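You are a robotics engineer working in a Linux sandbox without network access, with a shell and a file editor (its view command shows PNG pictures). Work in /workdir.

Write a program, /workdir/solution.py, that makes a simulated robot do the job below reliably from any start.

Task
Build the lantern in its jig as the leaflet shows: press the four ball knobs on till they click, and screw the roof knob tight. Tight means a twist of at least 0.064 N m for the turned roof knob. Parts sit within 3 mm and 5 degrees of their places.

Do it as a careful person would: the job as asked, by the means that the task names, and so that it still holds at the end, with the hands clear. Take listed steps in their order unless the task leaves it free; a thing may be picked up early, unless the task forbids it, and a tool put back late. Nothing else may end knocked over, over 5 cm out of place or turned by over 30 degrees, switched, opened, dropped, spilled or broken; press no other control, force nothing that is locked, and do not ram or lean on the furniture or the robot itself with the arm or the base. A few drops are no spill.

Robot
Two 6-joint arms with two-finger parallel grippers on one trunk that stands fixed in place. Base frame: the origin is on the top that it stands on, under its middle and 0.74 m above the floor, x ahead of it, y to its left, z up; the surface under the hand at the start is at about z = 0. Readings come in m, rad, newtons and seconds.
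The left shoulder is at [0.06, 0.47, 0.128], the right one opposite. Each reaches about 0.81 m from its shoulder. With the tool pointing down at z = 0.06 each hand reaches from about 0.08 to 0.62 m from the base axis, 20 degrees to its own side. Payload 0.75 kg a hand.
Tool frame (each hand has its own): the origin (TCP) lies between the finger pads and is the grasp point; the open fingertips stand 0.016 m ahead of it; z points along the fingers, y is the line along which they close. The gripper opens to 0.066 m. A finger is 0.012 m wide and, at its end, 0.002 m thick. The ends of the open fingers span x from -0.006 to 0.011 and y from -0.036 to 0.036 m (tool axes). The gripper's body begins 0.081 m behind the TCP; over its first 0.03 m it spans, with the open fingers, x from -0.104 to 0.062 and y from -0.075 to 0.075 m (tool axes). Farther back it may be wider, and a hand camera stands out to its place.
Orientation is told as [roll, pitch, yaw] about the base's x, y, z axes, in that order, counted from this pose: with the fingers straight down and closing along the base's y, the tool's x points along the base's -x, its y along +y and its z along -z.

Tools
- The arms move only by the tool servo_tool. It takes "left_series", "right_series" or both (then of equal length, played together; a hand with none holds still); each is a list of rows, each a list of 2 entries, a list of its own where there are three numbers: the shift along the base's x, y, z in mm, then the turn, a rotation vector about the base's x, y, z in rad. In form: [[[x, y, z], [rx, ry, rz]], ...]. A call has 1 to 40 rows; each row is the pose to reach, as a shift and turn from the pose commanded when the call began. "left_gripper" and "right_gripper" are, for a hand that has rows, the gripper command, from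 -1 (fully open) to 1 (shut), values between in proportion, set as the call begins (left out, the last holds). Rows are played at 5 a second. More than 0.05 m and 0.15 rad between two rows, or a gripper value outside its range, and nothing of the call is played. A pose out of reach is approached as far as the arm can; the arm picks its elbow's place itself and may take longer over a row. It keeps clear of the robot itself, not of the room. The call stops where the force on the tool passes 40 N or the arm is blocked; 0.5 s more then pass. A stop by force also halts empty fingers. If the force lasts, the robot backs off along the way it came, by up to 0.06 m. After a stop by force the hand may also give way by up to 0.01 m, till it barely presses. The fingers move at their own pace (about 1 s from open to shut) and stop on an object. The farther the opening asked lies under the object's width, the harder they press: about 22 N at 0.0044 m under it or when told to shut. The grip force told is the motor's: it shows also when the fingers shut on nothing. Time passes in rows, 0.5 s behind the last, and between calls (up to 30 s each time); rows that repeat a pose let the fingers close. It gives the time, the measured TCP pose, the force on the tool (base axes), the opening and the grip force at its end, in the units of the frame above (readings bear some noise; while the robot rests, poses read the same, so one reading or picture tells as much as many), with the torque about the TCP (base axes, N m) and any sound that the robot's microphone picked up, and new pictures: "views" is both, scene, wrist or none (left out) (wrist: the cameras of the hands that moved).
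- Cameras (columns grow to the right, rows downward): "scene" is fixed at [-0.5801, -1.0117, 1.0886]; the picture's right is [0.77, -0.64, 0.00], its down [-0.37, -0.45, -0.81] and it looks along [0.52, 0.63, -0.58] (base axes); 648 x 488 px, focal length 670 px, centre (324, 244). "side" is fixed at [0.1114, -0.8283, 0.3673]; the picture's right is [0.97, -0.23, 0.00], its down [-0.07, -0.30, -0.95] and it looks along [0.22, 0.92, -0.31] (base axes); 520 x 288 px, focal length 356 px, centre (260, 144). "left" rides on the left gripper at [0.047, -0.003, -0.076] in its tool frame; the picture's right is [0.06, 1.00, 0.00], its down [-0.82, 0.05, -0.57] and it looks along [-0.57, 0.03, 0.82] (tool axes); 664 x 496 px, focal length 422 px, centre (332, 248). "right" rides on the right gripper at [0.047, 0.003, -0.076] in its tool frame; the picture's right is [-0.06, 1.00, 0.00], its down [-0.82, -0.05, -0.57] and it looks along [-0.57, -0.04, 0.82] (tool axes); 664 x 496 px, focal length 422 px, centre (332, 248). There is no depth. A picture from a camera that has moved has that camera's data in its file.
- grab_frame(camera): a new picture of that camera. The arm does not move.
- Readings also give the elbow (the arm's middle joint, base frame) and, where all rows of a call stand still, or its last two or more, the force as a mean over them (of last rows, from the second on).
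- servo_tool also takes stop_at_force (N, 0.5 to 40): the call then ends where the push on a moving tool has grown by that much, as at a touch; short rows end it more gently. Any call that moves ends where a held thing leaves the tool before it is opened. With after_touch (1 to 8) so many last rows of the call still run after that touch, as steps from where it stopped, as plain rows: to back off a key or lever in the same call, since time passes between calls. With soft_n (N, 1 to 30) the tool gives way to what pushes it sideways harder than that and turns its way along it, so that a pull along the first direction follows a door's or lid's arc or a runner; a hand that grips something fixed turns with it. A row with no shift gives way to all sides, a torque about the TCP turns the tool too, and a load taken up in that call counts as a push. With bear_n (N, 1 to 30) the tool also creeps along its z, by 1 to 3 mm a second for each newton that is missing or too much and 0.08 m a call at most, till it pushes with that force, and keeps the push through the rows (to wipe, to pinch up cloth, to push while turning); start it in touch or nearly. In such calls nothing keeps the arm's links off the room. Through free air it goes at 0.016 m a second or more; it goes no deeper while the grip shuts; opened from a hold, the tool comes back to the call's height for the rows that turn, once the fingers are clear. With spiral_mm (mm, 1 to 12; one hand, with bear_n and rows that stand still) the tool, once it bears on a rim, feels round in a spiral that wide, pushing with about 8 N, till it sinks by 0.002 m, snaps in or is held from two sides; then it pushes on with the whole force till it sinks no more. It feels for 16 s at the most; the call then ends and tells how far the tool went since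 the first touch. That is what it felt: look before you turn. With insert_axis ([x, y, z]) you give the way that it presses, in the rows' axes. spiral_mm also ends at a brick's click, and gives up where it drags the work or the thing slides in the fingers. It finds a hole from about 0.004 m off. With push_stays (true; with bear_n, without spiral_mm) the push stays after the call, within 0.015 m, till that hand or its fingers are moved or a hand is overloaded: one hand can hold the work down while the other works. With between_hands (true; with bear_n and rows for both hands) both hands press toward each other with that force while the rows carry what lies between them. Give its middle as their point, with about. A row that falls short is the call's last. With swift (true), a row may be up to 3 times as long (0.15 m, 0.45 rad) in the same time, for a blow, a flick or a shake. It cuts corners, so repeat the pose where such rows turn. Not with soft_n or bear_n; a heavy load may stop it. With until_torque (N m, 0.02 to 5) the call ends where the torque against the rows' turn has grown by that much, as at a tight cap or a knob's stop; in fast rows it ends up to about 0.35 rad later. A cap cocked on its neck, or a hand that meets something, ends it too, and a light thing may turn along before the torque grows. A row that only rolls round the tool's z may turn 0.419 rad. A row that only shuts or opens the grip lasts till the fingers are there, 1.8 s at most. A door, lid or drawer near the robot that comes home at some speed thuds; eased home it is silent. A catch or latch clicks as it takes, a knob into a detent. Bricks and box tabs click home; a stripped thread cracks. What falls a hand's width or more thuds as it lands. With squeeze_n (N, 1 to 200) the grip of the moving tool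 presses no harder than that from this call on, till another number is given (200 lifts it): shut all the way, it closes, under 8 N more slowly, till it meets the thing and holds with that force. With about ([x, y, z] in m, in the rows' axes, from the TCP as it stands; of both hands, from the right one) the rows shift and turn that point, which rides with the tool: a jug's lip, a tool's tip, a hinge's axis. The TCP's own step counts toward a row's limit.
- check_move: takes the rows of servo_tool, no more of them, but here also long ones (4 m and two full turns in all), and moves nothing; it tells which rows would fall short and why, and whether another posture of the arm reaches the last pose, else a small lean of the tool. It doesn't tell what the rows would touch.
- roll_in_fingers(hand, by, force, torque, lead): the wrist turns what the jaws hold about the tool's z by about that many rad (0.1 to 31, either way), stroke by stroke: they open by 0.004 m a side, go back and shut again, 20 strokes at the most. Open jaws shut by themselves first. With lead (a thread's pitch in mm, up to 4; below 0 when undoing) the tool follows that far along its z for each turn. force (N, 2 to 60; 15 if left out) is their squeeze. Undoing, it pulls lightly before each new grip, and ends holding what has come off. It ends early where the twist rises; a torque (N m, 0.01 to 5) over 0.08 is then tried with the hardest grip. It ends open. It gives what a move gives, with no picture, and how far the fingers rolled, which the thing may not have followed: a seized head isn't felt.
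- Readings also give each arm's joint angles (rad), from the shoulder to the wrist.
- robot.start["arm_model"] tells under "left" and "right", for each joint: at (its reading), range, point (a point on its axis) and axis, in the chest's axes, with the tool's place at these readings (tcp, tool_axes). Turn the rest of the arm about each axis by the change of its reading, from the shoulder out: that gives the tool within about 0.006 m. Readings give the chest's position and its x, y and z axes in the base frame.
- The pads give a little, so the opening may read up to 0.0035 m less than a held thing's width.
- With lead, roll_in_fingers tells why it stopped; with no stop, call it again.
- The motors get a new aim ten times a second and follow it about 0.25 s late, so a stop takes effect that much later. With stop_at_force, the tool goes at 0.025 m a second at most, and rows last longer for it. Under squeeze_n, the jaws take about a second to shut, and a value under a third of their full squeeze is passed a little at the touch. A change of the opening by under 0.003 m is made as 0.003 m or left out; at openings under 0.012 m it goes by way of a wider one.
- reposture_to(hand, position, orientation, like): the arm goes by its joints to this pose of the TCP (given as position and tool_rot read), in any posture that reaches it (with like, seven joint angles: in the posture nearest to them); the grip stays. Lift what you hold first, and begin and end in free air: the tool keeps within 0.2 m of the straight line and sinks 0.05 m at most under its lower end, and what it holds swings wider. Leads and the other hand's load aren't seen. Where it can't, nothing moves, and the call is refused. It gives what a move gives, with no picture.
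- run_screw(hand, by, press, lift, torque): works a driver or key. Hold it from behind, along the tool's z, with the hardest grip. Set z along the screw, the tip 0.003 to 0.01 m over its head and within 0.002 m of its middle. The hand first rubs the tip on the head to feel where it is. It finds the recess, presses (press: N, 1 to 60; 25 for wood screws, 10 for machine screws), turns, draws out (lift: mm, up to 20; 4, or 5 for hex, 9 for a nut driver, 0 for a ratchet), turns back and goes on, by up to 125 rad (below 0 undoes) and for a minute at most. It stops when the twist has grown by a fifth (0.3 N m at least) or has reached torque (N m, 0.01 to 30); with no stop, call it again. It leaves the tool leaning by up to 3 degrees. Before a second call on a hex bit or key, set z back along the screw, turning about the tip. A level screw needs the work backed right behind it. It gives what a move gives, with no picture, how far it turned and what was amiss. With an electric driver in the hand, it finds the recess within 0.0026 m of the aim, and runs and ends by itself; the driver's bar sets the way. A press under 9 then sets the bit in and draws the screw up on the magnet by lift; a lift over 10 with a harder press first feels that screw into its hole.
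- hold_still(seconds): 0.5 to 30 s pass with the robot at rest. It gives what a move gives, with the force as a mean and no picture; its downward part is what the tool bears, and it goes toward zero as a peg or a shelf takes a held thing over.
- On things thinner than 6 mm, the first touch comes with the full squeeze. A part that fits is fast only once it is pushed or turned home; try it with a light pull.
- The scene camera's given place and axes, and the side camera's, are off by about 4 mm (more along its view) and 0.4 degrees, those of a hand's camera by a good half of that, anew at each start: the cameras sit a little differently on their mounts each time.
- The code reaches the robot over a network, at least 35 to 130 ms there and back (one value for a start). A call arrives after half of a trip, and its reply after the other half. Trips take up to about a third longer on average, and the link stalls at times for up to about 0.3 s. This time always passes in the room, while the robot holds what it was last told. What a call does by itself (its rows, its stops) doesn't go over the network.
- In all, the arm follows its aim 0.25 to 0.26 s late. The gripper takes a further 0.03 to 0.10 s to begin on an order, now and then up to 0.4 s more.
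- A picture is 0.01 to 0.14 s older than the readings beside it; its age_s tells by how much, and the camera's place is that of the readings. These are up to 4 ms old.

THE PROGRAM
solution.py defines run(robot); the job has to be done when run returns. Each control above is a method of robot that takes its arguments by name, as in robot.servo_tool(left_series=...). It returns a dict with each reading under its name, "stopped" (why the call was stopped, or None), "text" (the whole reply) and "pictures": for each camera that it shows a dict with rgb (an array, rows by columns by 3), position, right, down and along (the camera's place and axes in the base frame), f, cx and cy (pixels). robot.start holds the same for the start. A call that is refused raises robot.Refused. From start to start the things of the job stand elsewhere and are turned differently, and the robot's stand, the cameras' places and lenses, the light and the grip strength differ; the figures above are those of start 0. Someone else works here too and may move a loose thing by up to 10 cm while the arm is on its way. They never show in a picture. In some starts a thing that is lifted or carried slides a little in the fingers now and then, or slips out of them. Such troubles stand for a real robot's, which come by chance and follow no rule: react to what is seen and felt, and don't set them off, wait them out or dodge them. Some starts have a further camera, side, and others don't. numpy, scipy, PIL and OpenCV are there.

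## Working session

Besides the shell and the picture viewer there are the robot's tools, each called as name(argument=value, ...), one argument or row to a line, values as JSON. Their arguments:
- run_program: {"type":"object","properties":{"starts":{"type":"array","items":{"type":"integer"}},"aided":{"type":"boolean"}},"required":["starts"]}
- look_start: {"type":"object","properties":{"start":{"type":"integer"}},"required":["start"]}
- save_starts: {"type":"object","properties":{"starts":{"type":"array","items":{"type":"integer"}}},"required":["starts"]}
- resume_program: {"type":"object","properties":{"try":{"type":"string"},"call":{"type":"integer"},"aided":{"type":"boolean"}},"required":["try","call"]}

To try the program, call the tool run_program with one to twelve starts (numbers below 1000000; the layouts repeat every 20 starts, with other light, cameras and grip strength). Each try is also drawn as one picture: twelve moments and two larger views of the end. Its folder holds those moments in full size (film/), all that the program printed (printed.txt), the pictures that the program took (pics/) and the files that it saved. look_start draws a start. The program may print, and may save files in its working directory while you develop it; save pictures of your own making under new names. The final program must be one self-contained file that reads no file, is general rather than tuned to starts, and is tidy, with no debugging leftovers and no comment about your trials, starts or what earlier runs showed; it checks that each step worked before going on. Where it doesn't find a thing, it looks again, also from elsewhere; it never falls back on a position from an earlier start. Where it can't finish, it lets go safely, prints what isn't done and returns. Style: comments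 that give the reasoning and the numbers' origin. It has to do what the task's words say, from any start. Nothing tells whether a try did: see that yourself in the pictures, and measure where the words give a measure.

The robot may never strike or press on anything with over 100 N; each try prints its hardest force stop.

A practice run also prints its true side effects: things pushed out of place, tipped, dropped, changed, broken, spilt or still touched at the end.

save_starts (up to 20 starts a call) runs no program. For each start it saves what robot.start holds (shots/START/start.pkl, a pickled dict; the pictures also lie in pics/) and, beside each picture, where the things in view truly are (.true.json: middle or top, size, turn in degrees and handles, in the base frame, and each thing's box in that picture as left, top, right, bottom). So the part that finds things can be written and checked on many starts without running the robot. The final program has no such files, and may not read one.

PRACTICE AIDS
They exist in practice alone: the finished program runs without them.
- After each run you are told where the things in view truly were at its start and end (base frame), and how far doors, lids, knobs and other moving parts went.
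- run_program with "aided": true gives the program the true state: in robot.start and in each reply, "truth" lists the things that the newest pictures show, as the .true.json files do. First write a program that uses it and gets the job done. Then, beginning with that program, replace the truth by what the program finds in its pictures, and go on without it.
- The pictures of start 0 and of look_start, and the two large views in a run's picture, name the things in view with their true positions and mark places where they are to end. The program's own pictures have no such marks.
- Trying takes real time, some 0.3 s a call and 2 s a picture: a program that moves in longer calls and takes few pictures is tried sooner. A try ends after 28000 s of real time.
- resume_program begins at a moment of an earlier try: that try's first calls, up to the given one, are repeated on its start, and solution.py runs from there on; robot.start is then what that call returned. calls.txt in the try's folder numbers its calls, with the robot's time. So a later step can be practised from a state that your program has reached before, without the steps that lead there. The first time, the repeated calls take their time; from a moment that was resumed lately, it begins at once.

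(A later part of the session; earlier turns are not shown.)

```bash
cd /workdir && sed -n 2060,2534p solution.py
```

```text
BITE = 1.3                  # mm that a part has to be seen inside its joint to count as entered
TIGHT = 0.064               # N m
SHORT_STROKE = 20 * DEG     # to either side; on a longer one, slipping fingers wander off the knob


class Builder(Surveyor):
    def fetch(self, part, seat, depth, leans=LEANS):
        """Grips the part so that it can be set on the seat. Returns the plan for that."""
        width = GRIPS[part.name][0] * MM
        for _ in range(6):
            if not part.found:
                self.search(part)
            plan = plan_grip(self.world, part, seat, 0 if part.built else LIFT, depth, leans)
            if (plan is None or plan.cost > 8) and leans is LEANS and self.resettle(part, seat, depth):
                continue
            if plan is None:
                self.search(part, part.middle)      # for the next attempt, in case its pose was misjudged
                raise Trouble(f"no hand reaches both the {part.name} and its place")
            arm, grip = plan.arm, plan.pick @ plan.grip
            if self.approach(arm, part, grip, min(OPEN, width + 20 * MM)):
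                self.grip(arm, 0)
                if holds(arm, part):
                    self.take_hold(arm, part)
                    return plan
                self.grip(arm, width + 20 * MM)
                self.glide(arm, arm.T @ offset(z=-50))
            self.search(part)
        raise Trouble(f"the fingers do not get hold of the {part.name}")

    def resettle(self, part, seat, depth):
        """Moves a fallen part to where it is easier to take. False if there is no such place."""
        halt = plan_halt(self.world, part, seat, depth, self.random) if tilt_of(part.T) > 10 * DEG else None
        if halt is None:
            return False
        plan = self.fetch(part, halt, LIFT, ALL_LEANS)
        self.glide(plan.arm, offset(z=LIFT) @ plan.arm.T, 8 * MM)
        part.source = halt @ plan.place @ inverse(plan.pick)
        self.put_down(plan.arm)
        self.search(part, part.middle)
        return True

    def approach(self, arm, part, grip, width):
        """Brings the open fingers round the part, looking twice on the way. False if it is gone."""
        postures = arm.joints(np.array([part.T @ grip @ offset(z=-back) for back in (50, 0)]))

        def there():
            if part.loose:
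                return self.locate(part, [arm], [STANDING])
            # It is known from many pictures, and this camera sees a panel only edge on.
            return self.locate(part, [arm], [spread(0.2, 0.2)], 0.25 if part.shape.dark else 0.5)

        self.travel(arm, postures[0], postures[1:], max(width, 46 * MM))
        if not there():
            return False
        self.glide(arm, part.T @ grip @ offset(z=-22), **opening(arm, width))
        self.settle(arm, part.T @ grip @ offset(z=-22), PAD, spread(2.5, 1.5), 3)
        self.glide(arm, part.T @ grip, 8 * MM)
        if not there():
            self.glide(arm, arm.T @ offset(z=-50))
            return False
        self.settle(arm, part.T @ grip, PAD, spread(0.9, 1), 6)
        return True

    def take_hold(self, arm, part):
        """The fingers centre what they grip, and square it to their faces."""
        _, count, spots = GRIPS[part.name]
        local = pose(-PAD) @ inverse(arm.T) @ part.T
        across = np.round(local[1, :3]) if count <= 4 else local[1, :3]
        local = pose(rotation=turn(np.cross(local[:3, :3] @ unit(across * (1, 1, 0)), EY))) @ local
        middles = apply(local, spin(2, np.arange(4) * np.pi / 2)[:, :3, :3] @ spots[0] * MM)
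        part.source, part.firm = part.source if part.built else part.T, False
        part.put(shifted(local, PAD - EY * middles[norm(middles).argmin(), 1]), IN_HAND, arm, pose(PAD))
        arm.held = part

    def measure(self, arm, doubt, least=0.5):
        """Both cameras look at the held part and at what it is to join."""
        if not holds(arm, arm.held):
            raise Trouble(f"the {arm.held.name} has left the fingers")
        fit = self.look(self.world.other(arm), arm)
        downward = np.r_[-arm.T[2, :3], 0, 0, 0] * MM
        return fit.seek(arm.held, [IN_HAND * doubt, IN_HAND, SLID], least, [11 * downward, 22 * downward])

    def find_in_hand(self, arm, watch):
        """A pose in the fingers is believed if it is the expected one, or is seen from two sides."""
        part = arm.held
        likely = [part.local]
        pad = pose(apply(inverse(part.local), PAD))
        for least in 0.62, 0.62, 0.6, 0.55, 0.5:
            watch()
            part.put(likely[0], IN_HAND, arm, pose(PAD))
            if self.measure(arm, 0.05, least):
                if any((abs(difference(part.local @ pad, other @ pad)) < 2.5 * IN_HAND).all() for other in likely):
                    return
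                likely.append(part.local)
        raise Trouble(f"the {part.name} is not seen in the fingers")

    def offer(self, arm, joint, seat):
        """Sets the held part's foot into the joint."""
        part, used = arm.held, []
        foot = joint.spots.mean(0)

        def mouth():
            return offset(z=joint.depth) @ seat()

        def gaps():
            return (apply(part.T, joint.spots) - apply(mouth(), joint.spots)) / MM

        def watch():
            self.watch(self.world.other(arm), part, joint.mates, apply(mouth(), joint.spots), used)

        def hover():
            # The last millimetres are the shoulder's alone: it is about level with the joint, so
            # the foot goes nearly straight down, and friction holds the other joints where they are.
            q = arm.joints(mouth() @ inverse(part.local))
            down = np.eye(6)[1] * MM / -arm.chain.jacobian(q, apply(mouth(), foot))[2, 1]
            return arm.tool(q - 3.5 * down), apply(part.local, foot), down

        self.find_in_hand(arm, watch)
        T, point, _ = hover()
        self.settle(arm, offset(z=joint.over - 3.5) @ T, point, spread((1.2, 1.2, 5), 0.8), 5)
        self.glide(arm, offset(z=1) @ T, 6 * MM)
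        for attempt in range(12):
            if attempt % 3 == 0:
                watch()
            if not self.measure(arm, 0.2 if attempt else 0.05):
                self.find_in_hand(arm, watch)
            T, point, down = hover()
            self.settle(arm, T, point, joint.tolerance, 14)
            start, above, slack = arm.q, gaps()[:, 2].mean(), 0
            for push in range(4, 20, 3):
                self.lean(arm, start + (above + push) * down)
                sunk = -gaps()[:, 2].mean()
                if sunk < -1:
                    # Still in the air: what was pushed so far went into friction.
                    slack = push - sunk - 2
                    if abs(gaps()[:, :2]).max() > 1.5:
                        break
                # Each millimetre by which the foot stays behind presses with about 1 N.
                elif sunk > np.clip(joint.depth - 2, 2, 7) or push - sunk > slack + 5.5:
                    break
            self.world.shake()
            # Arm and pads give by a few millimetres, so only the pictures can tell.
            if sunk > BITE and self.measure(arm, 0.5):
                if gaps()[:, 2].max() < -BITE and abs(gaps()[:, :2]).max() < 2.8:
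                    return
            self.follow(arm, np.linspace(arm.q, start - down, 4)[1:])
            self.world.shake()
        raise Trouble(f"the {part.name} does not go in")

    def lean(self, arm, q):
        """Aims the shoulder alone at q, from wherever it is aimed now."""
        aim = arm.chain.joints(arm.command)
        aim[1] = arm.rest_for(q)[1] + LEAD[1]
        self.play({arm: [arm.chain.tool(aim)] * 2})

    def bear(self, arm, T, point, before, force):
        """Stays at T, while the downward force through a point of the tool frame changes."""
        q = arm.joints(T)
        forces = np.linspace(before, force, 3 + int(abs(force - before) / 3))[1:]
        self.follow(arm, np.tile(q, (len(forces), 1)), -np.outer(forces, arm.chain.jacobian(q, apply(T, point))[2]))

    def carry(self, arm, seat, height):
        """Lifts the held part and brings it to so many mm over the seat."""
        home = seat @ inverse(arm.held.local)
        way = [offset(z=z) @ home for z in np.linspace(height, 0, 2 + int(height / 60))] + [home @ offset(z=-50)]
        postures = arm.joints(np.array(way))
        self.travel(arm, postures[0], postures[1:])
        arm.claim = postures

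    def lower(self, arm, joint, seat):
        """Takes the part down its joint and bears on it lightly."""
        part = arm.held

        def above():
            return (part.T[2, 3] - seat()[2, 3]) / MM

        for height in [*np.arange(above() - 18, 15, -50), 0]:
            self.glide(arm, offset(z=height) @ seat() @ inverse(part.local), 7 * MM)
            if above() > height + 9:
                raise Trouble(f"the {part.name} sticks")
        aim = shifted(seat() @ inverse(part.local), 0.6 * (seat() - part.T)[:3, 3] * (1, 1, 0))
        self.bear(arm, aim, apply(part.local, joint.spots.mean(0)), 0, 2)

    def click_on(self, ball):
        """A ball slides between the pads at about the force at which it clicks. So the fingertips
        press on its top, 10 mm apart, which keeps them centred on it."""
        plan = plan_grip(self.world, ball, ball.T, 15, 15)
        if plan is None:
            raise Trouble("no hand can press on the ball knob")
        arm, grip = plan.arm, plan.pick @ plan.grip
        radius, height, _ = ball.shape.spheres[0]
        # If the hand leans, the ball goes under the lower half of the tips' edge.
        tips = np.array([3.1 - 2 * np.clip(3 * grip[2, 0], -1, 1), 0, 16]) * MM
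        grip = shifted(grip, (height + np.sqrt(radius**2 - (5 * MM)**2)) * EZ - apply(grip, tips))
        if not self.approach(arm, ball, offset(z=4) @ grip, 36 * MM):
            raise Trouble("the ball knob is not seen on its dowel")
        self.grip(arm, 10 * MM)
        touch, before = ball.T @ grip, 0
        self.glide(arm, touch)
        for force in 6, 13, 17, 21, 25, 29:
            self.bear(arm, touch, tips, before, force)
            before = force
            # Tips that are 6 mm down have slid off.
            if self.clicked or arm.T[2, 3] < touch[2, 3] - 6 * MM:
                break
        self.bear(arm, touch, tips, before, 3)
        self.grip(arm, 36 * MM)
        self.glide(arm, touch @ offset(z=-40))
        ball.loosen(spread((0.3, 0.3, 1), 0))
        if not self.clicked:
            raise Trouble("the ball knob has not clicked")

    @property
    def clicked(self):
        return self.sounds.rfind("snap") > self.sounds.rfind("pop")

    def let_go(self, arm, T):
        part = arm.held
        self.grip(arm, min(OPEN, (GRIPS[part.name][0] + 10) * MM))
        arm.held, arm.claim = None, []
        part.put(T, spread(0.7, 0.8))
        self.glide(arm, arm.T @ offset(z=-50))

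    def set_in(self, part, joint):
        """Takes the part to its joint and sees it home; after a mishap it goes on from where things are."""
        world, turned = self.world, pose()

        def seat():
            return joint.seat() @ turned

        for attempt in range(4):
            try:
                if attempt == 2 and part.arm and part.name in PATCHES and not part.built:
                    # It may lie in the fingers otherwise than its outline suggests.
                    self.put_down(part.arm)
                    self.search(part, part.middle)
                if not part.arm:
                    plan = self.fetch(part, joint.seat(), joint.depth + joint.over)
                    turned = plan.place @ inverse(plan.pick)
                    if not part.built:
                        self.glide(part.arm, offset(z=LIFT) @ part.arm.T, 8 * MM)
                arm = part.arm
                if part.built:
                    turned = spin(2, yaw_of(inverse(joint.seat()) @ part.T))
                else:
                    self.carry(arm, seat(), joint.depth + joint.over)
                    self.sounds = ""
                    self.offer(arm, joint, seat)
                    part.joint = joint.name
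                self.lower(arm, joint, seat)
                if part is world.knob:
                    self.start_thread(arm)
                self.let_go(arm, seat())
                if part in world.balls:
                    self.check(part, seat)
                    self.click_on(part)
                self.check(part, seat)
                part.firm = True
                return
            except Trouble as trouble:
                print(f"Setback with the {part.name}: {trouble}.")
                self.recover(part, joint, seat)
        raise Trouble(f"the {part.name} does not get into its place")

    def check(self, part, seat):
        self.world.shake()
        if not self.locate(part, self.world.arms, ASTRAY[:1], 0.6):
            self.search(part)
        error = difference(part.T @ pose(part.shape.centre), seat() @ pose(part.shape.centre))
        if norm(error[:3]) > 2.5 * MM or norm(error[3:]) > 4 * DEG:
            raise Trouble(f"it is {norm(error[:3]) / MM:.1f} mm and {norm(error[3:]) / DEG:.0f} degrees off its place")

    def recover(self, part, joint, seat):
        """Leaves the part either in the fingers and clear of its joint, or seen wherever it lies."""
        arm = part.arm
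        if arm:
            self.grip(arm, 0)
        if arm and holds(arm, part):
            if not (part.built and self.clicked):
                rise = seat()[2, 3] / MM + joint.depth + joint.over - part.T[2, 3] / MM
                self.glide(arm, offset(z=max(rise, 0) if len(arm.claim) else LIFT) @ arm.T, 8 * MM)
                part.joint = None
        elif arm:
            over_joint = norm((part.T - seat())[:2, 3]) < 5 * MM
            part.joint = joint.name if over_joint else None
            fell_at = part.middle
            self.let_go(arm, seat() if over_joint else part.source)
            self.draw_back(arm)
            self.search(part, fell_at)
        self.world.shake()

    def sweep(self, arm, axis, grip, end, force=0.0):
        """Circles the hand about the upright axis to that angle, bearing down on it."""
        start = yaw_of(inverse(axis) @ arm.T @ inverse(grip))
        angles = start + (end - start) * eased(3 + int(abs(end - start) / 0.135))
        postures = arm.joints(axis @ spin(2, angles) @ grip)
        return self.follow(arm, postures, np.array([-force * arm.chain.jacobian(q, axis[:3, 3])[2] for q in postures]))

    def start_thread(self, arm):
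        """Turns the knob as far as the grip in which it came allows, so that it stays on."""
        knob = arm.held
        axis, grip = pose(knob.T[:3, 3]) @ spin(2, yaw_of(knob.T)), inverse(knob.local)
        angles = np.arange(0, -120, -4) * DEG
        tools = axis @ spin(2, angles) @ grip
        q = arm.joints(np.array([tools, tools @ offset(z=-50)]))
        reach = np.argmin(np.r_[(arm.chain.allows(q) & (q[..., 2] > 30 * DEG)).all(0), False])
        if reach > 1 and self.draw_back(self.world.other(arm)):
            self.sweep(arm, axis, grip, angles[reach - 1], 2)

    def screw(self):
        """Runs the knob down with a grip so light that it slips on a knob that is home. Then come
        short firm strokes, with the fingers closing along the way in which the arm is softest."""
        world, knob, roof = self.world, self.world.knob, self.world.roof

        def to_go():
            return (inverse(roof.T) @ knob.T)[2, 3] / MM - KNOB_HOME

        def axis():
            return pose(apply(roof.T, (KNOB_HOME + max(to_go(), 0)) * MM * EZ))

        def take(angle, squeeze):
            self.sweep(arm, axis(), grip, angle)
            world.shake()
            roof.loosen(spread((0.4, 0.4, 0.1), (0.3, 0.3, 1)))
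            if not self.locate(knob, world.arms, [spread(0.7, 0.5), spread(2, 2)]):
                self.stand_down()
                self.search(knob)
                raise Trouble("the roof knob was lost from sight")
            self.settle(arm, axis() @ spin(2, angle) @ grip, PAD, spread((1, 1, 1.5), 1.5), 4)
            self.grip(arm, 0, squeeze_n=squeeze)

        def twist_at(angle):
            reply = self.sweep(arm, axis(), grip, angle, 1.5)
            self.grip(arm, 46 * MM, squeeze_n=200)
            # Once from the whole arm and once from the last joint alone.
            return np.dot(reply[arm.name + "_moment"], EZ + arm.reading[:3, 2] / arm.reading[2, 2]) / 2

        self.assemble()                 # in case the knob has come off again
        stroke = plan_stroke(world, axis())
        if stroke is None:
            raise Trouble("no hand can turn the roof knob")
        arm, grip, reach = stroke
        postures = arm.joints(axis() @ spin(2, np.linspace(-reach, reach, 8)) @ grip)
        self.travel(arm, arm.joints(axis() @ grip @ offset(z=-35)), postures, 50 * MM)
        arm.claim = postures
        self.glide(arm, axis() @ grip)
        self.sweep(arm, axis(), grip, reach)
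        self.watch(world.other(arm), knob, [roof], axis()[None, :3, 3], [])
        # Twice as many strokes as the thread should take.
        for _ in range(2 + int(2 * np.pi * (STUD_TOP - KNOB_HOME) / THREAD / reach)):
            take(reach, 5)
            end = reach - 2 * np.pi * max(to_go() / THREAD - 0.1, 0.02)
            twist_at(max(end, -reach))
            if end > -reach:
                break
        twists = []
        # Fingers that press with 17 N slip at about 0.13 N m, which spares the thread. Friction in
        # the wrist falsifies a single reading by up to 0.05 N m, so three count together.
        while len(twists) < 4 or np.mean(twists[-3:]) < 1.25 * TIGHT or to_go() > 0.3:
            if len(twists) == 14:
                raise Trouble("the roof knob does not get tight")
            take(SHORT_STROKE, min(17 + len(twists), 25))
            twists.append(twist_at(-SHORT_STROKE))
        self.sweep(arm, axis(), grip, 0)
        self.glide(arm, arm.T @ offset(z=-50))
        arm.claim = []

    def square_up(self):
        """Tightening turns the lantern within its play in the jig, which takes the posts up to 3 mm
        from their places. It is turned back by the roof's neck, so that the thread feels nothing."""
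        world, roof = self.world, self.world.roof

        def twist():
            world.shake()
            world.loosen_together([part for part in world.parts if part.built], 0, 0.7)
            roof.loosen(spread((0.4, 0.4, 0.1), (0.3, 0.3, 1)))
            self.look(*world.arms)
            return wrap(yaw_of(inverse(world.jig.T) @ world.frame.T), np.pi / 2)

        if abs(twist()) < 0.7 * DEG:
            return
        plan = plan_grip(world, roof, roof.T, 0, 0)
        if plan is None or not self.approach(plan.arm, roof, plan.pick @ plan.grip, 50 * MM):
            raise Trouble("no hand gets at the roof to turn the lantern straight")
        arm, grip = plan.arm, plan.pick @ plan.grip
        self.watch(world.other(arm), world.frame, [world.jig], world.frame.middle[None], [])
        axis = pose(np.r_[world.jig.T[:2, 3], roof.T[2, 3]])
        axis = axis @ spin(2, yaw_of(roof.T) - wrap(yaw_of(inverse(world.jig.T) @ roof.T), np.pi / 2))
        self.grip(arm, 0)
        # The roof has about 1.5 degrees of play in the frame.
        for angle in np.arange(2, 7) * DEG:
            self.sweep(arm, axis, grip, angle)
            if twist() > 0.3 * DEG:
                break
        self.sweep(arm, axis, grip, 0)
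        self.grip(arm, 50 * MM)
        self.glide(arm, arm.T @ offset(z=-60))
        if abs(twist()) > 1.5 * DEG:
            raise Trouble("the lantern stands askew in its jig")

    def build_next(self):
        """Of the first step that is not complete, the hardest joint goes first, while there is
        most room and most choice."""
        world = self.world
        parts, joints = next(step for step in assembly(world) if not all(part.done for part in step[0]))
        for part, joint in itertools.product(parts, joints):
            if part.joint == joint.name and not part.done:
                return self.set_in(part, joint)
        joints = [joint for joint in joints if all(part.joint != joint.name for part in parts)]
        parts = [part for part in parts if not part.built]
        for part in parts:
            if not part.found:
                self.search(part)
        plans = [[plan_grip(world, part, joint.seat(), LIFT, joint.depth + joint.over) for joint in joints]
                 for part in parts]
        costs = np.array([[plan.cost if plan else 99 for plan in row] for row in plans])
        i, j = max(zip(*linear_sum_assignment(costs**2)), key=lambda pair: costs[pair] % 99)
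        return self.set_in(parts[i], joints[j])

    def assemble(self):
        while not all(part.done for part in self.world.parts):
            self.build_next()

    def put_down(self, arm):
        """Leaves the held part in its joint or else on its source, bearing down till it rests there."""
        part = arm.held
        if not part.built:
            home, middle = part.source @ inverse(part.local), apply(part.local, part.shape.centre)
            self.carry(arm, part.source, LIFT)
            self.settle(arm, offset(z=20) @ home, middle, spread(1, 1))
            self.glide(arm, home, 5 * MM)
            self.bear(arm, home, middle, 0, 2)
        self.let_go(arm, part.T)

    def stand_down(self):
        """Empties both hands and draws them back. A part that cannot be put back is not dropped."""
        world = self.world
        for arm in sorted(world.arms, key=lambda arm: arm.width):
            with contextlib.suppress(Trouble):
                if arm.held:
                    self.put_down(arm)
                elif Space(world).gap(moved(arm.T, both_fingers(arm.width))) < MARGIN:
                    self.grip(arm, min(arm.width + 14 * MM, OPEN), squeeze_n=200)
                    self.glide(arm, arm.T @ offset(z=-40))
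            arm.claim = []
        # Twice, as one may be in the other's way.
        for arm in world.arms * 2:
            with contextlib.suppress(Trouble):
                self.draw_back(arm)


def holds(arm, part):
    """The pads give by up to 3.5 mm, and a thin part touches where the fingers' faces recede."""
    width = GRIPS[part.name][0] * MM
    return max(width - 6 * MM, 0.6 * MM) < arm.width < width + 2 * MM


def run(robot):
    builder = Builder(robot)
    steps = [builder.find_station, builder.find_parts, builder.assemble, builder.screw, builder.square_up]
    for _ in range(5):
        try:
            while steps:
                steps[0]()
                del steps[0]
            print("The lantern is built, and its roof knob is tight.")
            return
        except Trouble as trouble:
            print(f"Setback: {trouble}.")
        finally:
            builder.stand_down()
    missing = collections.Counter(part.name for part in builder.world.parts if not part.done)
    undone = [f"{count} x {name} not built in" for name, count in missing.items()]
    undone.append("roof knob not tightened" if builder.screw in steps else "lantern not straight in its jig")
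    print(f"Not done: {', '.join(undone)}.")
```

run_program(
  starts=[221,223,227,230,231,232,235,238,1341,2547,3750,4958],
)

```text
start 221: the program ran to its end; ended at 1814 s after 844 calls; force stops 0; side effects: none; picture: runs/025_start221/film.png
truly, at the start (base frame, m): corner post middle [0.247, 0.165, 0.083], turned -90.0 degrees; cross panel middle [0.247, 0.285, 0.064], turned -90.0 degrees; corner post middle [0.309, 0.165, 0.083], turned -90.0 degrees; cross panel middle [0.309, 0.285, 0.064], turned -90.0 degrees; corner post middle [0.371, 0.165, 0.083], turned -90.0 degrees; cross panel middle [0.371, 0.285, 0.064], turned -90.0 degrees; corner post middle [0.433, 0.165, 0.083], turned -90.0 degrees; cross panel middle [0.433, 0.285, 0.064], turned -90.0 degrees; pillar candle middle [0.449, -0.138, 0.033], turned 87.0 degrees; square top frame middle [0.3, -0.19, 0.017], turned -90.0 degrees; tin roof middle [0.576, -0.295, 0.035], turned 27.0 degrees; ball knob middle [0.178, -0.058, 0.01], turned 52.0 degrees; ball knob middle [0.443, -0.054, 0.01], turned -5.0 degrees; ball knob middle [0.422, -0.25, 0.01], turned -19.0 degrees; ball knob middle [0.161, -0.22, 0.01], turned 74.0 degrees; turned roof knob middle [0.122, 0.013, 0.022], turned -73.0 degrees
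truly, at the end (base frame, m): corner post middle [0.376, -0.046, 0.089], turned 180.0 degrees; cross panel middle [0.32, 0.067, 0.085], turned 180.0 degrees; corner post middle [0.264, 0.066, 0.089], turned -90.0 degrees; cross panel middle [0.319, -0.046, 0.085], turned 0.0 degrees; corner post middle [0.376, 0.066, 0.089], turned -90.0 degrees; cross panel middle [0.264, 0.011, 0.085], turned -90.0 degrees; corner post middle [0.264, -0.046, 0.089], turned -90.0 degrees; cross panel middle [0.376, 0.01, 0.085], turned -90.0 degrees; pillar candle middle [0.321, 0.011, 0.052], turned 48.0 degrees; square top frame middle [0.32, 0.01, 0.151], turned 180.0 degrees; tin roof middle [0.32, 0.01, 0.183], turned 88.0 degrees; ball knob middle [0.376, 0.066, 0.166], turned 87.0 degrees; ball knob middle [0.264, -0.046, 0.166], turned -59.0 degrees; ball knob middle [0.264, 0.066, 0.166], turned 108.0 degrees; ball knob middle [0.376, -0.046, 0.166], turned -160.0 degrees; turned roof knob middle [0.32, 0.01, 0.23], turned -2.0 degrees
The lantern is built, and its roof knob is tight.

start 223: the program ran to its end; ended at 1588 s after 709 calls; force stops 0; side effects: none; picture: runs/025_start223/film.png
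truly, at the start (base frame, m): corner post middle [0.247, 0.215, 0.083], turned -90.0 degrees; cross panel middle [0.247, 0.335, 0.064], turned -90.0 degrees; corner post middle [0.309, 0.215, 0.083], turned -90.0 degrees; cross panel middle [0.309, 0.335, 0.064], turned -90.0 degrees; corner post middle [0.371, 0.215, 0.083], turned -90.0 degrees; cross panel middle [0.371, 0.335, 0.064], turned -90.0 degrees; corner post middle [0.433, 0.215, 0.083], turned -90.0 degrees; cross panel middle [0.433, 0.335, 0.064], turned -90.0 degrees; pillar candle middle [0.553, 0.396, 0.033], turned 173.0 degrees; square top frame middle [0.3, -0.14, 0.017], turned -90.0 degrees; tin roof middle [0.442, -0.202, 0.035], turned -176.0 degrees; ball knob middle [0.408, -0.285, 0.01], turned 109.0 degrees; ball knob middle [0.145, -0.016, 0.01], turned -25.0 degrees; ball knob middle [0.191, -0.176, 0.01], turned -7.0 degrees; ball knob middle [0.119, -0.18, 0.01], turned 116.0 degrees; turned roof knob middle [0.173, -0.082, 0.022], turned 149.0 degrees
truly, at the end (base frame, m): corner post middle [0.377, 0.115, 0.089], turned 179.0 degrees; cross panel middle [0.264, 0.061, 0.085], turned 90.0 degrees; corner post middle [0.265, 0.117, 0.089], turned -91.0 degrees; cross panel middle [0.32, 0.116, 0.085], turned 0.0 degrees; corner post middle [0.263, 0.005, 0.089], turned -91.0 degrees; cross panel middle [0.376, 0.06, 0.085], turned -91.0 degrees; corner post middle [0.375, 0.004, 0.089], turned -91.0 degrees; cross panel middle [0.319, 0.004, 0.085], turned 0.0 degrees; pillar candle middle [0.319, 0.061, 0.052], turned 100.0 degrees; square top frame middle [0.319, 0.061, 0.151], turned -91.0 degrees; tin roof middle [0.319, 0.061, 0.183], turned 180.0 degrees; ball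 knob middle [0.263, 0.005, 0.166], turned 55.0 degrees; ball knob middle [0.265, 0.117, 0.166], turned 64.0 degrees; ball knob middle [0.375, 0.004, 0.166], turned -114.0 degrees; ball knob middle [0.377, 0.115, 0.166], turned 163.0 degrees; turned roof knob middle [0.319, 0.061, 0.23], turned 133.0 degrees
The lantern is built, and its roof knob is tight.

start 227: the program ran to its end; ended at 1728 s after 803 calls; force stops 0; side effects: none; picture: runs/025_start227/film.png
truly, at the start (base frame, m): corner post middle [0.247, 0.165, 0.083], turned -90.0 degrees; cross panel middle [0.247, 0.285, 0.064], turned -90.0 degrees; corner post middle [0.309, 0.165, 0.083], turned -90.0 degrees; cross panel middle [0.309, 0.285, 0.064], turned -90.0 degrees; corner post middle [0.371, 0.165, 0.083], turned -90.0 degrees; cross panel middle [0.371, 0.285, 0.064], turned -90.0 degrees; corner post middle [0.433, 0.165, 0.083], turned -90.0 degrees; cross panel middle [0.433, 0.285, 0.064], turned -90.0 degrees; pillar candle middle [0.598, 0.333, 0.033], turned -3.0 degrees; square top frame middle [0.3, -0.19, 0.017], turned -90.0 degrees; tin roof middle [0.454, -0.159, 0.035], turned -14.0 degrees; ball knob middle [0.504, -0.277, 0.01], turned 75.0 degrees; ball knob middle [0.429, -0.391, 0.01], turned 110.0 degrees; ball knob middle [0.053, -0.322, 0.01], turned -19.0 degrees; ball knob middle [0.289, -0.31, 0.01], turned -66.0 degrees; turned roof knob middle [0.434, -0.333, 0.022], turned 15.0 degrees
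truly, at the end (base frame, m): corner post middle [0.375, -0.047, 0.089], turned -91.0 degrees; cross panel middle [0.264, 0.011, 0.085], turned -90.0 degrees; corner post middle [0.265, 0.067, 0.089], turned -91.0 degrees; cross panel middle [0.32, 0.067, 0.085], turned -1.0 degrees; corner post middle [0.377, 0.065, 0.089], turned -91.0 degrees; cross panel middle [0.376, 0.009, 0.085], turned -91.0 degrees; corner post middle [0.263, -0.045, 0.089], turned -91.0 degrees; cross panel middle [0.319, -0.046, 0.085], turned -1.0 degrees; pillar candle middle [0.32, 0.01, 0.052], turned -76.0 degrees; square top frame middle [0.32, 0.01, 0.151], turned 179.0 degrees; tin roof middle [0.32, 0.01, 0.183], turned 0.0 degrees; ball knob middle [0.375, -0.047, 0.166], turned 75.0 degrees; ball knob middle [0.263, -0.045, 0.166], turned 54.0 degrees; ball knob middle [0.265, 0.067, 0.166], turned 161.0 degrees; ball knob middle [0.377, 0.065, 0.166], turned 57.0 degrees; turned roof knob middle [0.32, 0.01, 0.23], turned 141.0 degrees
The lantern is built, and its roof knob is tight.

start 230: the program ran to its end; ended at 2724 s after 1262 calls; force stops 0; side effects: none; picture: runs/025_start230/film.png
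truly, at the start (base frame, m): corner post middle [0.247, 0.165, 0.083], turned -90.0 degrees; cross panel middle [0.247, 0.285, 0.064], turned -90.0 degrees; corner post middle [0.309, 0.165, 0.083], turned -90.0 degrees; cross panel middle [0.309, 0.285, 0.064], turned -90.0 degrees; corner post middle [0.371, 0.165, 0.083], turned -90.0 degrees; cross panel middle [0.371, 0.285, 0.064], turned -90.0 degrees; corner post middle [0.433, 0.165, 0.083], turned -90.0 degrees; cross panel middle [0.433, 0.285, 0.064], turned -90.0 degrees; pillar candle middle [0.47, 0.047, 0.033], turned 28.0 degrees; square top frame middle [0.3, -0.19, 0.017], turned -90.0 degrees; tin roof middle [0.458, -0.198, 0.035], turned -102.0 degrees; ball knob middle [0.4, -0.377, 0.01], turned 99.0 degrees; ball knob middle [0.49, -0.098, 0.01], turned -132.0 degrees; ball knob middle [0.32, -0.336, 0.01], turned -49.0 degrees; ball knob middle [0.156, -0.288, 0.01], turned -160.0 degrees; turned roof knob middle [0.59, -0.251, 0.022], turned 124.0 degrees
truly, at the end (base frame, m): corner post middle [0.375, -0.047, 0.089], turned -91.0 degrees; cross panel middle [0.263, 0.011, 0.085], turned -91.0 degrees; corner post middle [0.264, 0.067, 0.089], turned -90.0 degrees; cross panel middle [0.32, 0.066, 0.085], turned -1.0 degrees; corner post middle [0.376, 0.065, 0.089], turned -91.0 degrees; cross panel middle [0.319, -0.046, 0.085], turned -1.0 degrees; corner post middle [0.263, -0.045, 0.089], turned -90.0 degrees; cross panel middle [0.376, 0.009, 0.085], turned -91.0 degrees; pillar candle middle [0.319, 0.011, 0.052], turned 9.0 degrees; square top frame middle [0.32, 0.01, 0.151], turned 179.0 degrees; tin roof middle [0.32, 0.01, 0.183], turned 0.0 degrees; ball knob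 middle [0.376, 0.065, 0.166], turned -137.0 degrees; ball knob middle [0.375, -0.047, 0.166], turned -97.0 degrees; ball knob middle [0.263, -0.045, 0.166], turned 149.0 degrees; ball knob middle [0.264, 0.067, 0.166], turned 75.0 degrees; turned roof knob middle [0.32, 0.01, 0.23], turned 106.0 degrees
Setback with the panel: it is 2.6 mm and 1 degrees off its place.
Setback with the panel: the fingers do not get hold of the panel.
Setback with the panel: the fingers do not get hold of the panel.
Setback with the panel: the fingers do not get hold of the panel.
Setback: the panel does not get into its place.
Setback with the panel: the fingers do not get hold of the panel.
Setback with the panel: the fingers do not get hold of the panel.
Setback with the panel: the fingers do not get hold of the panel.
The lantern is built, and its roof knob is tight.

start 231: the program ran to its end; ended at 1719 s after 783 calls; force stops 0; side effects: none; picture: runs/025_start231/film.png
truly, at the start (base frame, m): corner post middle [0.247, 0.165, 0.083], turned -90.0 degrees; cross panel middle [0.247, 0.285, 0.064], turned -90.0 degrees; corner post middle [0.309, 0.165, 0.083], turned -90.0 degrees; cross panel middle [0.309, 0.285, 0.064], turned -90.0 degrees; corner post middle [0.371, 0.165, 0.083], turned -90.0 degrees; cross panel middle [0.371, 0.285, 0.064], turned -90.0 degrees; corner post middle [0.433, 0.165, 0.083], turned -90.0 degrees; cross panel middle [0.433, 0.285, 0.064], turned -90.0 degrees; pillar candle middle [0.539, 0.261, 0.033], turned 35.0 degrees; square top frame middle [0.3, -0.19, 0.017], turned -90.0 degrees; tin roof middle [0.453, -0.154, 0.035], turned 156.0 degrees; ball knob middle [0.508, -0.245, 0.01], turned -110.0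 degrees; ball knob middle [0.281, -0.333, 0.01], turned -119.0 degrees; ball knob middle [0.37, -0.326, 0.01], turned 21.0 degrees; ball knob middle [0.418, -0.318, 0.01], turned 80.0 degrees; turned roof knob middle [0.475, 0.096, 0.022], turned 84.0 degrees
truly, at the end (base frame, m): corner post middle [0.375, -0.046, 0.089], turned -91.0 degrees; cross panel middle [0.263, 0.01, 0.085], turned -90.0 degrees; corner post middle [0.264, 0.066, 0.089], turned -89.0 degrees; cross panel middle [0.321, 0.066, 0.085], turned -1.0 degrees; corner post middle [0.376, 0.066, 0.089], turned -90.0 degrees; cross panel middle [0.32, -0.046, 0.085], turned 0.0 degrees; corner post middle [0.264, -0.046, 0.089], turned -90.0 degrees; cross panel middle [0.376, 0.009, 0.085], turned -91.0 degrees; pillar candle middle [0.32, 0.011, 0.052], turned 17.0 degrees; square top frame middle [0.32, 0.01, 0.151], turned 180.0 degrees; tin roof middle [0.32, 0.009, 0.183], turned 180.0 degrees; ball knob middle [0.264, -0.046, 0.166], turned -127.0 degrees; ball knob middle [0.375, -0.046, 0.166], turned 150.0 degrees; ball knob middle [0.264, 0.066, 0.166], turned -33.0 degrees; ball knob middle [0.376, 0.066, 0.166], turned 12.0 degrees; turned roof knob middle [0.32, 0.009, 0.23], turned 120.0 degrees
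The lantern is built, and its roof knob is tight.

start 232: the program ran to its end; ended at 1598 s after 700 calls; force stops 0; side effects: none; picture: runs/025_start232/film.png
truly, at the start (base frame, m): corner post middle [0.197, 0.265, 0.083], turned -90.0 degrees; cross panel middle [0.197, 0.385, 0.064], turned -90.0 degrees; corner post middle [0.259, 0.265, 0.083], turned -90.0 degrees; cross panel middle [0.259, 0.385, 0.064], turned -90.0 degrees; corner post middle [0.321, 0.265, 0.083], turned -90.0 degrees; cross panel middle [0.321, 0.385, 0.064], turned -90.0 degrees; corner post middle [0.383, 0.265, 0.083], turned -90.0 degrees; cross panel middle [0.383, 0.385, 0.064], turned -90.0 degrees; pillar candle middle [0.374, 0.518, 0.033], turned 51.0 degrees; square top frame middle [0.25, -0.09, 0.017], turned -90.0 degrees; tin roof middle [0.385, -0.278, 0.035], turned -161.0 degrees; ball knob middle [0.201, -0.256, 0.01], turned -18.0 degrees; ball knob middle [0.113, -0.044, 0.01], turned -123.0 degrees; ball knob middle [0.136, 0.032, 0.01], turned -90.0 degrees; ball knob middle [0.454, -0.067, 0.01], turned -29.0 degrees; turned roof knob middle [0.46, 0.117, 0.022], turned -141.0 degrees
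truly, at the end (base frame, m): corner post middle [0.325, 0.167, 0.089], turned 179.0 degrees; cross panel middle [0.27, 0.167, 0.085], turned 180.0 degrees; corner post middle [0.213, 0.166, 0.089], turned 180.0 degrees; cross panel middle [0.213, 0.111, 0.085], turned -90.0 degrees; corner post middle [0.214, 0.054, 0.089], turned -90.0 degrees; cross panel middle [0.326, 0.11, 0.085], turned -90.0 degrees; corner post middle [0.326, 0.055, 0.089], turned -90.0 degrees; cross panel middle [0.269, 0.054, 0.085], turned 0.0 degrees; pillar candle middle [0.269, 0.111, 0.052], turned -143.0 degrees; square top frame middle [0.269, 0.111, 0.151], turned -90.0 degrees; tin roof middle [0.269, 0.111, 0.183], turned -1.0 degrees; ball knob middle [0.326, 0.055, 0.166], turned 73.0 degrees; ball knob middle [0.325, 0.167, 0.166], turned -124.0 degrees; ball knob middle [0.213, 0.166, 0.166], turned 53.0 degrees; ball knob middle [0.214, 0.054, 0.166], turned 43.0 degrees; turned roof knob middle [0.269, 0.111, 0.23], turned -124.0 degrees
The lantern is built, and its roof knob is tight.

start 235: the program ran to its end; ended at 1714 s after 747 calls; force stops 0; side effects: none; picture: runs/025_start235/film.png
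truly, at the start (base frame, m): corner post middle [0.247, 0.215, 0.083], turned -90.0 degrees; cross panel middle [0.247, 0.335, 0.064], turned -90.0 degrees; corner post middle [0.309, 0.215, 0.083], turned -90.0 degrees; cross panel middle [0.309, 0.335, 0.064], turned -90.0 degrees; corner post middle [0.371, 0.215, 0.083], turned -90.0 degrees; cross panel middle [0.371, 0.335, 0.064], turned -90.0 degrees; corner post middle [0.433, 0.215, 0.083], turned -90.0 degrees; cross panel middle [0.433, 0.335, 0.064], turned -90.0 degrees; pillar candle middle [0.507, -0.034, 0.033], turned -78.0 degrees; square top frame middle [0.3, -0.14, 0.017], turned -90.0 degrees; tin roof middle [0.47, -0.211, 0.035], turned -80.0 degrees; ball knob middle [0.183, 0.09, 0.01], turned 145.0 degrees; ball knob middle [0.391, -0.299, 0.01], turned 134.0 degrees; ball knob middle [0.431, -0.052, 0.01], turned -54.0 degrees; ball knob middle [0.273, -0.376, 0.01], turned 101.0 degrees; turned roof knob middle [0.467, 0.119, 0.022], turned 108.0 degrees
truly, at the end (base frame, m): corner post middle [0.376, 0.003, 0.089], turned 180.0 degrees; cross panel middle [0.265, 0.06, 0.085], turned -90.0 degrees; corner post middle [0.265, 0.116, 0.089], turned 180.0 degrees; cross panel middle [0.321, 0.116, 0.085], turned -1.0 degrees; corner post middle [0.377, 0.115, 0.089], turned -90.0 degrees; cross panel middle [0.377, 0.059, 0.085], turned -91.0 degrees; corner post middle [0.264, 0.004, 0.089], turned -91.0 degrees; cross panel middle [0.32, 0.003, 0.085], turned 0.0 degrees; pillar candle middle [0.321, 0.06, 0.052], turned -60.0 degrees; square top frame middle [0.321, 0.059, 0.151], turned -91.0 degrees; tin roof middle [0.321, 0.059, 0.183], turned -92.0 degrees; ball knob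 middle [0.377, 0.115, 0.166], turned -121.0 degrees; ball knob middle [0.265, 0.116, 0.166], turned -100.0 degrees; ball knob middle [0.264, 0.004, 0.166], turned -92.0 degrees; ball knob middle [0.376, 0.003, 0.166], turned -119.0 degrees; turned roof knob middle [0.321, 0.059, 0.23], turned 160.0 degrees
The lantern is built, and its roof knob is tight.

start 238: the program ran to its end; ended at 1763 s after 786 calls; force stops 0; side effects: none; picture: runs/025_start238/film.png
truly, at the start (base frame, m): corner post middle [0.247, 0.165, 0.083], turned -90.0 degrees; cross panel middle [0.247, 0.285, 0.064], turned -90.0 degrees; corner post middle [0.309, 0.165, 0.083], turned -90.0 degrees; cross panel middle [0.309, 0.285, 0.064], turned -90.0 degrees; corner post middle [0.371, 0.165, 0.083], turned -90.0 degrees; cross panel middle [0.371, 0.285, 0.064], turned -90.0 degrees; corner post middle [0.433, 0.165, 0.083], turned -90.0 degrees; cross panel middle [0.433, 0.285, 0.064], turned -90.0 degrees; pillar candle middle [0.169, 0.017, 0.033], turned 4.0 degrees; square top frame middle [0.3, -0.19, 0.017], turned -90.0 degrees; tin roof middle [0.504, -0.236, 0.035], turned -12.0 degrees; ball knob middle [0.342, -0.316, 0.01], turned -79.0 degrees; ball knob middle [0.104, -0.24, 0.01], turned -152.0 degrees; ball knob middle [0.397, -0.412, 0.01], turned -11.0 degrees; ball knob middle [0.273, -0.427, 0.01], turned -165.0 degrees; turned roof knob middle [0.471, 0.05, 0.022], turned 62.0 degrees
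truly, at the end (base frame, m): corner post middle [0.375, -0.046, 0.089], turned -91.0 degrees; cross panel middle [0.263, 0.011, 0.085], turned -90.0 degrees; corner post middle [0.264, 0.067, 0.089], turned -90.0 degrees; cross panel middle [0.32, -0.046, 0.085], turned 0.0 degrees; corner post middle [0.376, 0.066, 0.089], turned -90.0 degrees; cross panel middle [0.319, 0.067, 0.085], turned 0.0 degrees; corner post middle [0.263, -0.045, 0.089], turned -92.0 degrees; cross panel middle [0.375, 0.011, 0.085], turned -90.0 degrees; pillar candle middle [0.32, 0.01, 0.052], turned 94.0 degrees; square top frame middle [0.32, 0.011, 0.151], turned 180.0 degrees; tin roof middle [0.321, 0.011, 0.183], turned 0.0 degrees; ball knob middle [0.376, 0.066, 0.166], turned 46.0 degrees; ball knob middle [0.263, -0.045, 0.166], turned -10.0 degrees; ball knob middle [0.375, -0.046, 0.166], turned 131.0 degrees; ball knob middle [0.264, 0.067, 0.166], turned 50.0 degrees; turned roof knob middle [0.321, 0.011, 0.23], turned 116.0 degrees
The lantern is built, and its roof knob is tight.

start 1341: the program ran to its end; ended at 1702 s after 818 calls; force stops 0; side effects: none; picture: runs/025_start1341/film.png
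truly, at the start (base frame, m): corner post middle [0.247, 0.165, 0.083], turned -90.0 degrees; cross panel middle [0.247, 0.285, 0.064], turned -90.0 degrees; corner post middle [0.309, 0.165, 0.083], turned -90.0 degrees; cross panel middle [0.309, 0.285, 0.064], turned -90.0 degrees; corner post middle [0.371, 0.165, 0.083], turned -90.0 degrees; cross panel middle [0.371, 0.285, 0.064], turned -90.0 degrees; corner post middle [0.433, 0.165, 0.083], turned -90.0 degrees; cross panel middle [0.433, 0.285, 0.064], turned -90.0 degrees; pillar candle middle [0.449, -0.138, 0.033], turned 87.0 degrees; square top frame middle [0.3, -0.19, 0.017], turned -90.0 degrees; tin roof middle [0.576, -0.295, 0.035], turned 27.0 degrees; ball knob middle [0.178, -0.058, 0.01], turned 52.0 degrees; ball knob middle [0.443, -0.054, 0.01], turned -5.0 degrees; ball knob middle [0.422, -0.25, 0.01], turned -19.0 degrees; ball knob middle [0.161, -0.22, 0.01], turned 74.0 degrees; turned roof knob middle [0.122, 0.013, 0.022], turned -73.0 degrees
truly, at the end (base frame, m): corner post middle [0.376, -0.046, 0.089], turned -90.0 degrees; cross panel middle [0.264, 0.011, 0.085], turned -90.0 degrees; corner post middle [0.264, 0.066, 0.089], turned -91.0 degrees; cross panel middle [0.319, -0.046, 0.085], turned 0.0 degrees; corner post middle [0.376, 0.066, 0.089], turned -91.0 degrees; cross panel middle [0.32, 0.066, 0.085], turned 0.0 degrees; corner post middle [0.264, -0.046, 0.089], turned -90.0 degrees; cross panel middle [0.376, 0.009, 0.085], turned -90.0 degrees; pillar candle middle [0.32, 0.01, 0.052], turned 158.0 degrees; square top frame middle [0.32, 0.01, 0.151], turned 180.0 degrees; tin roof middle [0.32, 0.01, 0.183], turned 88.0 degrees; ball knob middle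 [0.376, 0.066, 0.166], turned 87.0 degrees; ball knob middle [0.376, -0.046, 0.166], turned -47.0 degrees; ball knob middle [0.264, 0.066, 0.166], turned 112.0 degrees; ball knob middle [0.264, -0.046, 0.166], turned -123.0 degrees; turned roof knob middle [0.32, 0.01, 0.23], turned -2.0 degrees
The lantern is built, and its roof knob is tight.

start 2547: the program ran to its end; ended at 2013 s after 984 calls; force stops 0; side effects: none; picture: runs/025_start2547/film.png
truly, at the start (base frame, m): corner post middle [0.247, 0.165, 0.083], turned -90.0 degrees; cross panel middle [0.247, 0.285, 0.064], turned -90.0 degrees; corner post middle [0.309, 0.165, 0.083], turned -90.0 degrees; cross panel middle [0.309, 0.285, 0.064], turned -90.0 degrees; corner post middle [0.371, 0.165, 0.083], turned -90.0 degrees; cross panel middle [0.371, 0.285, 0.064], turned -90.0 degrees; corner post middle [0.433, 0.165, 0.083], turned -90.0 degrees; cross panel middle [0.433, 0.285, 0.064], turned -90.0 degrees; pillar candle middle [0.598, 0.333, 0.033], turned -3.0 degrees; square top frame middle [0.3, -0.19, 0.017], turned -90.0 degrees; tin roof middle [0.454, -0.159, 0.035], turned -14.0 degrees; ball knob middle [0.504, -0.277, 0.01], turned 75.0 degrees; ball knob middle [0.429, -0.391, 0.01], turned 110.0 degrees; ball knob middle [0.053, -0.322, 0.01], turned -19.0 degrees; ball knob middle [0.289, -0.31, 0.01], turned -66.0 degrees; turned roof knob middle [0.434, -0.333, 0.022], turned 15.0 degrees
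truly, at the end (base frame, m): corner post middle [0.375, -0.046, 0.089], turned -91.0 degrees; cross panel middle [0.264, 0.01, 0.085], turned -90.0 degrees; corner post middle [0.264, 0.066, 0.089], turned -91.0 degrees; cross panel middle [0.319, 0.067, 0.085], turned 0.0 degrees; corner post middle [0.376, 0.066, 0.089], turned -91.0 degrees; cross panel middle [0.375, 0.009, 0.085], turned -90.0 degrees; corner post middle [0.263, -0.046, 0.089], turned -91.0 degrees; cross panel middle [0.32, -0.046, 0.085], turned 0.0 degrees; pillar candle middle [0.32, 0.009, 0.052], turned -93.0 degrees; square top frame middle [0.319, 0.01, 0.151], turned 180.0 degrees; tin roof middle [0.32, 0.009, 0.183], turned 0.0 degrees; ball knob middle [0.375, -0.046, 0.166], turned 15.0 degrees; ball knob middle [0.263, -0.046, 0.166], turned -106.0 degrees; ball knob middle [0.264, 0.066, 0.166], turned 161.0 degrees; ball knob middle [0.376, 0.066, 0.166], turned 60.0 degrees; turned roof knob middle [0.32, 0.009, 0.23], turned 141.0 degrees
Setback with the panel: the panel does not go in.
The lantern is built, and its roof knob is tight.

start 3750: the program ran to its end; ended at 1675 s after 747 calls; force stops 0; side effects: none; picture: runs/025_start3750/film.png
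truly, at the start (base frame, m): corner post middle [0.247, 0.165, 0.083], turned -90.0 degrees; cross panel middle [0.247, 0.285, 0.064], turned -90.0 degrees; corner post middle [0.309, 0.165, 0.083], turned -90.0 degrees; cross panel middle [0.309, 0.285, 0.064], turned -90.0 degrees; corner post middle [0.371, 0.165, 0.083], turned -90.0 degrees; cross panel middle [0.371, 0.285, 0.064], turned -90.0 degrees; corner post middle [0.433, 0.165, 0.083], turned -90.0 degrees; cross panel middle [0.433, 0.285, 0.064], turned -90.0 degrees; pillar candle middle [0.47, 0.047, 0.033], turned 28.0 degrees; square top frame middle [0.3, -0.19, 0.017], turned -90.0 degrees; tin roof middle [0.458, -0.198, 0.035], turned -102.0 degrees; ball knob middle [0.4, -0.377, 0.01], turned 99.0 degrees; ball knob middle [0.49, -0.098, 0.01], turned -132.0 degrees; ball knob middle [0.32, -0.336, 0.01], turned -49.0 degrees; ball knob middle [0.156, -0.288, 0.01], turned -160.0 degrees; turned roof knob middle [0.59, -0.251, 0.022], turned 124.0 degrees
truly, at the end (base frame, m): corner post middle [0.376, -0.046, 0.089], turned -90.0 degrees; cross panel middle [0.264, 0.011, 0.085], turned -91.0 degrees; corner post middle [0.264, 0.066, 0.089], turned -90.0 degrees; cross panel middle [0.321, 0.066, 0.085], turned -1.0 degrees; corner post middle [0.376, 0.066, 0.089], turned -91.0 degrees; cross panel middle [0.319, -0.046, 0.085], turned -1.0 degrees; corner post middle [0.264, -0.046, 0.089], turned -90.0 degrees; cross panel middle [0.376, 0.009, 0.085], turned -91.0 degrees; pillar candle middle [0.32, 0.01, 0.052], turned -8.0 degrees; square top frame middle [0.32, 0.01, 0.151], turned 179.0 degrees; tin roof middle [0.32, 0.01, 0.183], turned -2.0 degrees; ball knob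 middle [0.264, -0.046, 0.166], turned -95.0 degrees; ball knob middle [0.376, -0.046, 0.166], turned -96.0 degrees; ball knob middle [0.376, 0.066, 0.166], turned 77.0 degrees; ball knob middle [0.264, 0.066, 0.166], turned 74.0 degrees; turned roof knob middle [0.32, 0.01, 0.23], turned 104.0 degrees
The lantern is built, and its roof knob is tight.

start 4958: the program ran to its end; ended at 1730 s after 776 calls; force stops 0; side effects: none; picture: runs/025_start4958/film.png
truly, at the start (base frame, m): corner post middle [0.247, 0.165, 0.083], turned -90.0 degrees; cross panel middle [0.247, 0.285, 0.064], turned -90.0 degrees; corner post middle [0.309, 0.165, 0.083], turned -90.0 degrees; cross panel middle [0.309, 0.285, 0.064], turned -90.0 degrees; corner post middle [0.371, 0.165, 0.083], turned -90.0 degrees; cross panel middle [0.371, 0.285, 0.064], turned -90.0 degrees; corner post middle [0.433, 0.165, 0.083], turned -90.0 degrees; cross panel middle [0.433, 0.285, 0.064], turned -90.0 degrees; pillar candle middle [0.169, 0.017, 0.033], turned 4.0 degrees; square top frame middle [0.3, -0.19, 0.017], turned -90.0 degrees; tin roof middle [0.504, -0.236, 0.035], turned -12.0 degrees; ball knob middle [0.342, -0.316, 0.01], turned -79.0 degrees; ball knob middle [0.104, -0.24, 0.01], turned -152.0 degrees; ball knob middle [0.397, -0.412, 0.01], turned -11.0 degrees; ball knob middle [0.273, -0.427, 0.01], turned -165.0 degrees; turned roof knob middle [0.471, 0.05, 0.022], turned 62.0 degrees
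truly, at the end (base frame, m): corner post middle [0.375, -0.047, 0.089], turned -90.0 degrees; cross panel middle [0.263, 0.01, 0.085], turned -90.0 degrees; corner post middle [0.264, 0.066, 0.089], turned -91.0 degrees; cross panel middle [0.32, 0.066, 0.085], turned -1.0 degrees; corner post middle [0.376, 0.065, 0.089], turned -91.0 degrees; cross panel middle [0.376, 0.009, 0.085], turned -90.0 degrees; corner post middle [0.263, -0.046, 0.089], turned -90.0 degrees; cross panel middle [0.319, -0.047, 0.085], turned -1.0 degrees; pillar candle middle [0.319, 0.01, 0.052], turned -17.0 degrees; square top frame middle [0.32, 0.01, 0.151], turned 180.0 degrees; tin roof middle [0.32, 0.01, 0.183], turned 0.0 degrees; ball knob middle [0.376, 0.065, 0.166], turned 46.0 degrees; ball knob middle [0.375, -0.047, 0.166], turned 62.0 degrees; ball knob middle [0.263, -0.046, 0.166], turned 170.0 degrees; ball knob middle [0.264, 0.066, 0.166], turned 33.0 degrees; turned roof knob middle [0.32, 0.01, 0.23], turned 117.0 degrees
The lantern is built, and its roof knob is tight.
```

```bash
cd /workdir && ls runs/025_start230 && ls runs/025_start230/pics | wc -l && ls runs/025_start230/pics | head -6 && ls dev && cat dev/stub.py && cat dev/e.py && sed -n 1,3p runs/025_start230/calls.txt && cat runs/025_start230/pics/$(ls runs/025_start230/pics | grep json | sed -n 200p)
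```

```text
calls.txt
film
film.png
pics
printed.txt
solution.py
730
000_left.json
000_left.png
000_right.json
000_right.png
000_scene.json
000_scene.png
G.pkl
T0.pkl
VV.pkl
__pycache__
an1.py
an10.py
an2.py
an3.py
an4.py
an7.py
an8.py
an9.py
audit.py
ba0.py
ba1.py
ba2.py
build.py
cases.pkl
cfg
drops.py
dropset.py
e.py
ed.py
fake.py
fing.py
hand0.py
harness.py
header.txt
kin0.py
leaflets.pkl
lib.py
lint.py
log.sh
m1.py
mont.py
old_task.py
stats.py
stub.py
t1.py
t10.py
t11.py
t12.py
t13.py
t14.py
t15.py
t16.py
t17.py
t2.py
t3.py
t4.py
t5.py
t6.py
t7.py
t8.py
t9.py
xlib.py
import sys,traceback
sys.path[:0]=['/workdir/dev']
import harness
def run(robot):
    S,R=harness.setup(robot); cfg=open('/workdir/dev/cfg').read().split()
    rig=harness.restore(R,cfg[1],int(cfg[0])) if int(cfg[0]) else S.Builder(R)
    if 'drops' in cfg:
        import drops; drops.install(S,rig,cfg)
    real=S.Builder
    def once(robot):
        S.Builder=real; return rig
    S.Builder=once
    try: S.run(R)
    except harness.Done: pass
    except Exception as e:
        R.say('FAIL CRASH',repr(e),[f.name+':%d'%f.lineno for f in traceback.extract_tb(e.__traceback__)][1:])
import sys; sys.path.insert(0,'/workdir/dev')
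import re
def sub(f,a,b,new):
    p='/workdir/src/'+f; s=open(p).read(); i=s.index(a); j=s.index(b,i) if b else len(s); open(p,'w').write(s[:i]+new+s[j:])
def rep(f,a,b):
    p='/workdir/src/'+f; s=open(p).read(); assert s.count(a)==1,(a,s.count(a)); open(p,'w').write(s.replace(a,b))
1 5.6 s servo_tool
2 6.3 s servo_tool
3 10.0 s servo_tool
{"position": [0.261, 0.0863, 0.2244], "right": [0.0581, 0.8232, -0.5648], "down": [0.6966, 0.3719, 0.6136], "along": [0.7151, -0.429, -0.5518], "f": 421.7, "cx": 332.0, "cy": 248.0, "age_s": 0.039}
```

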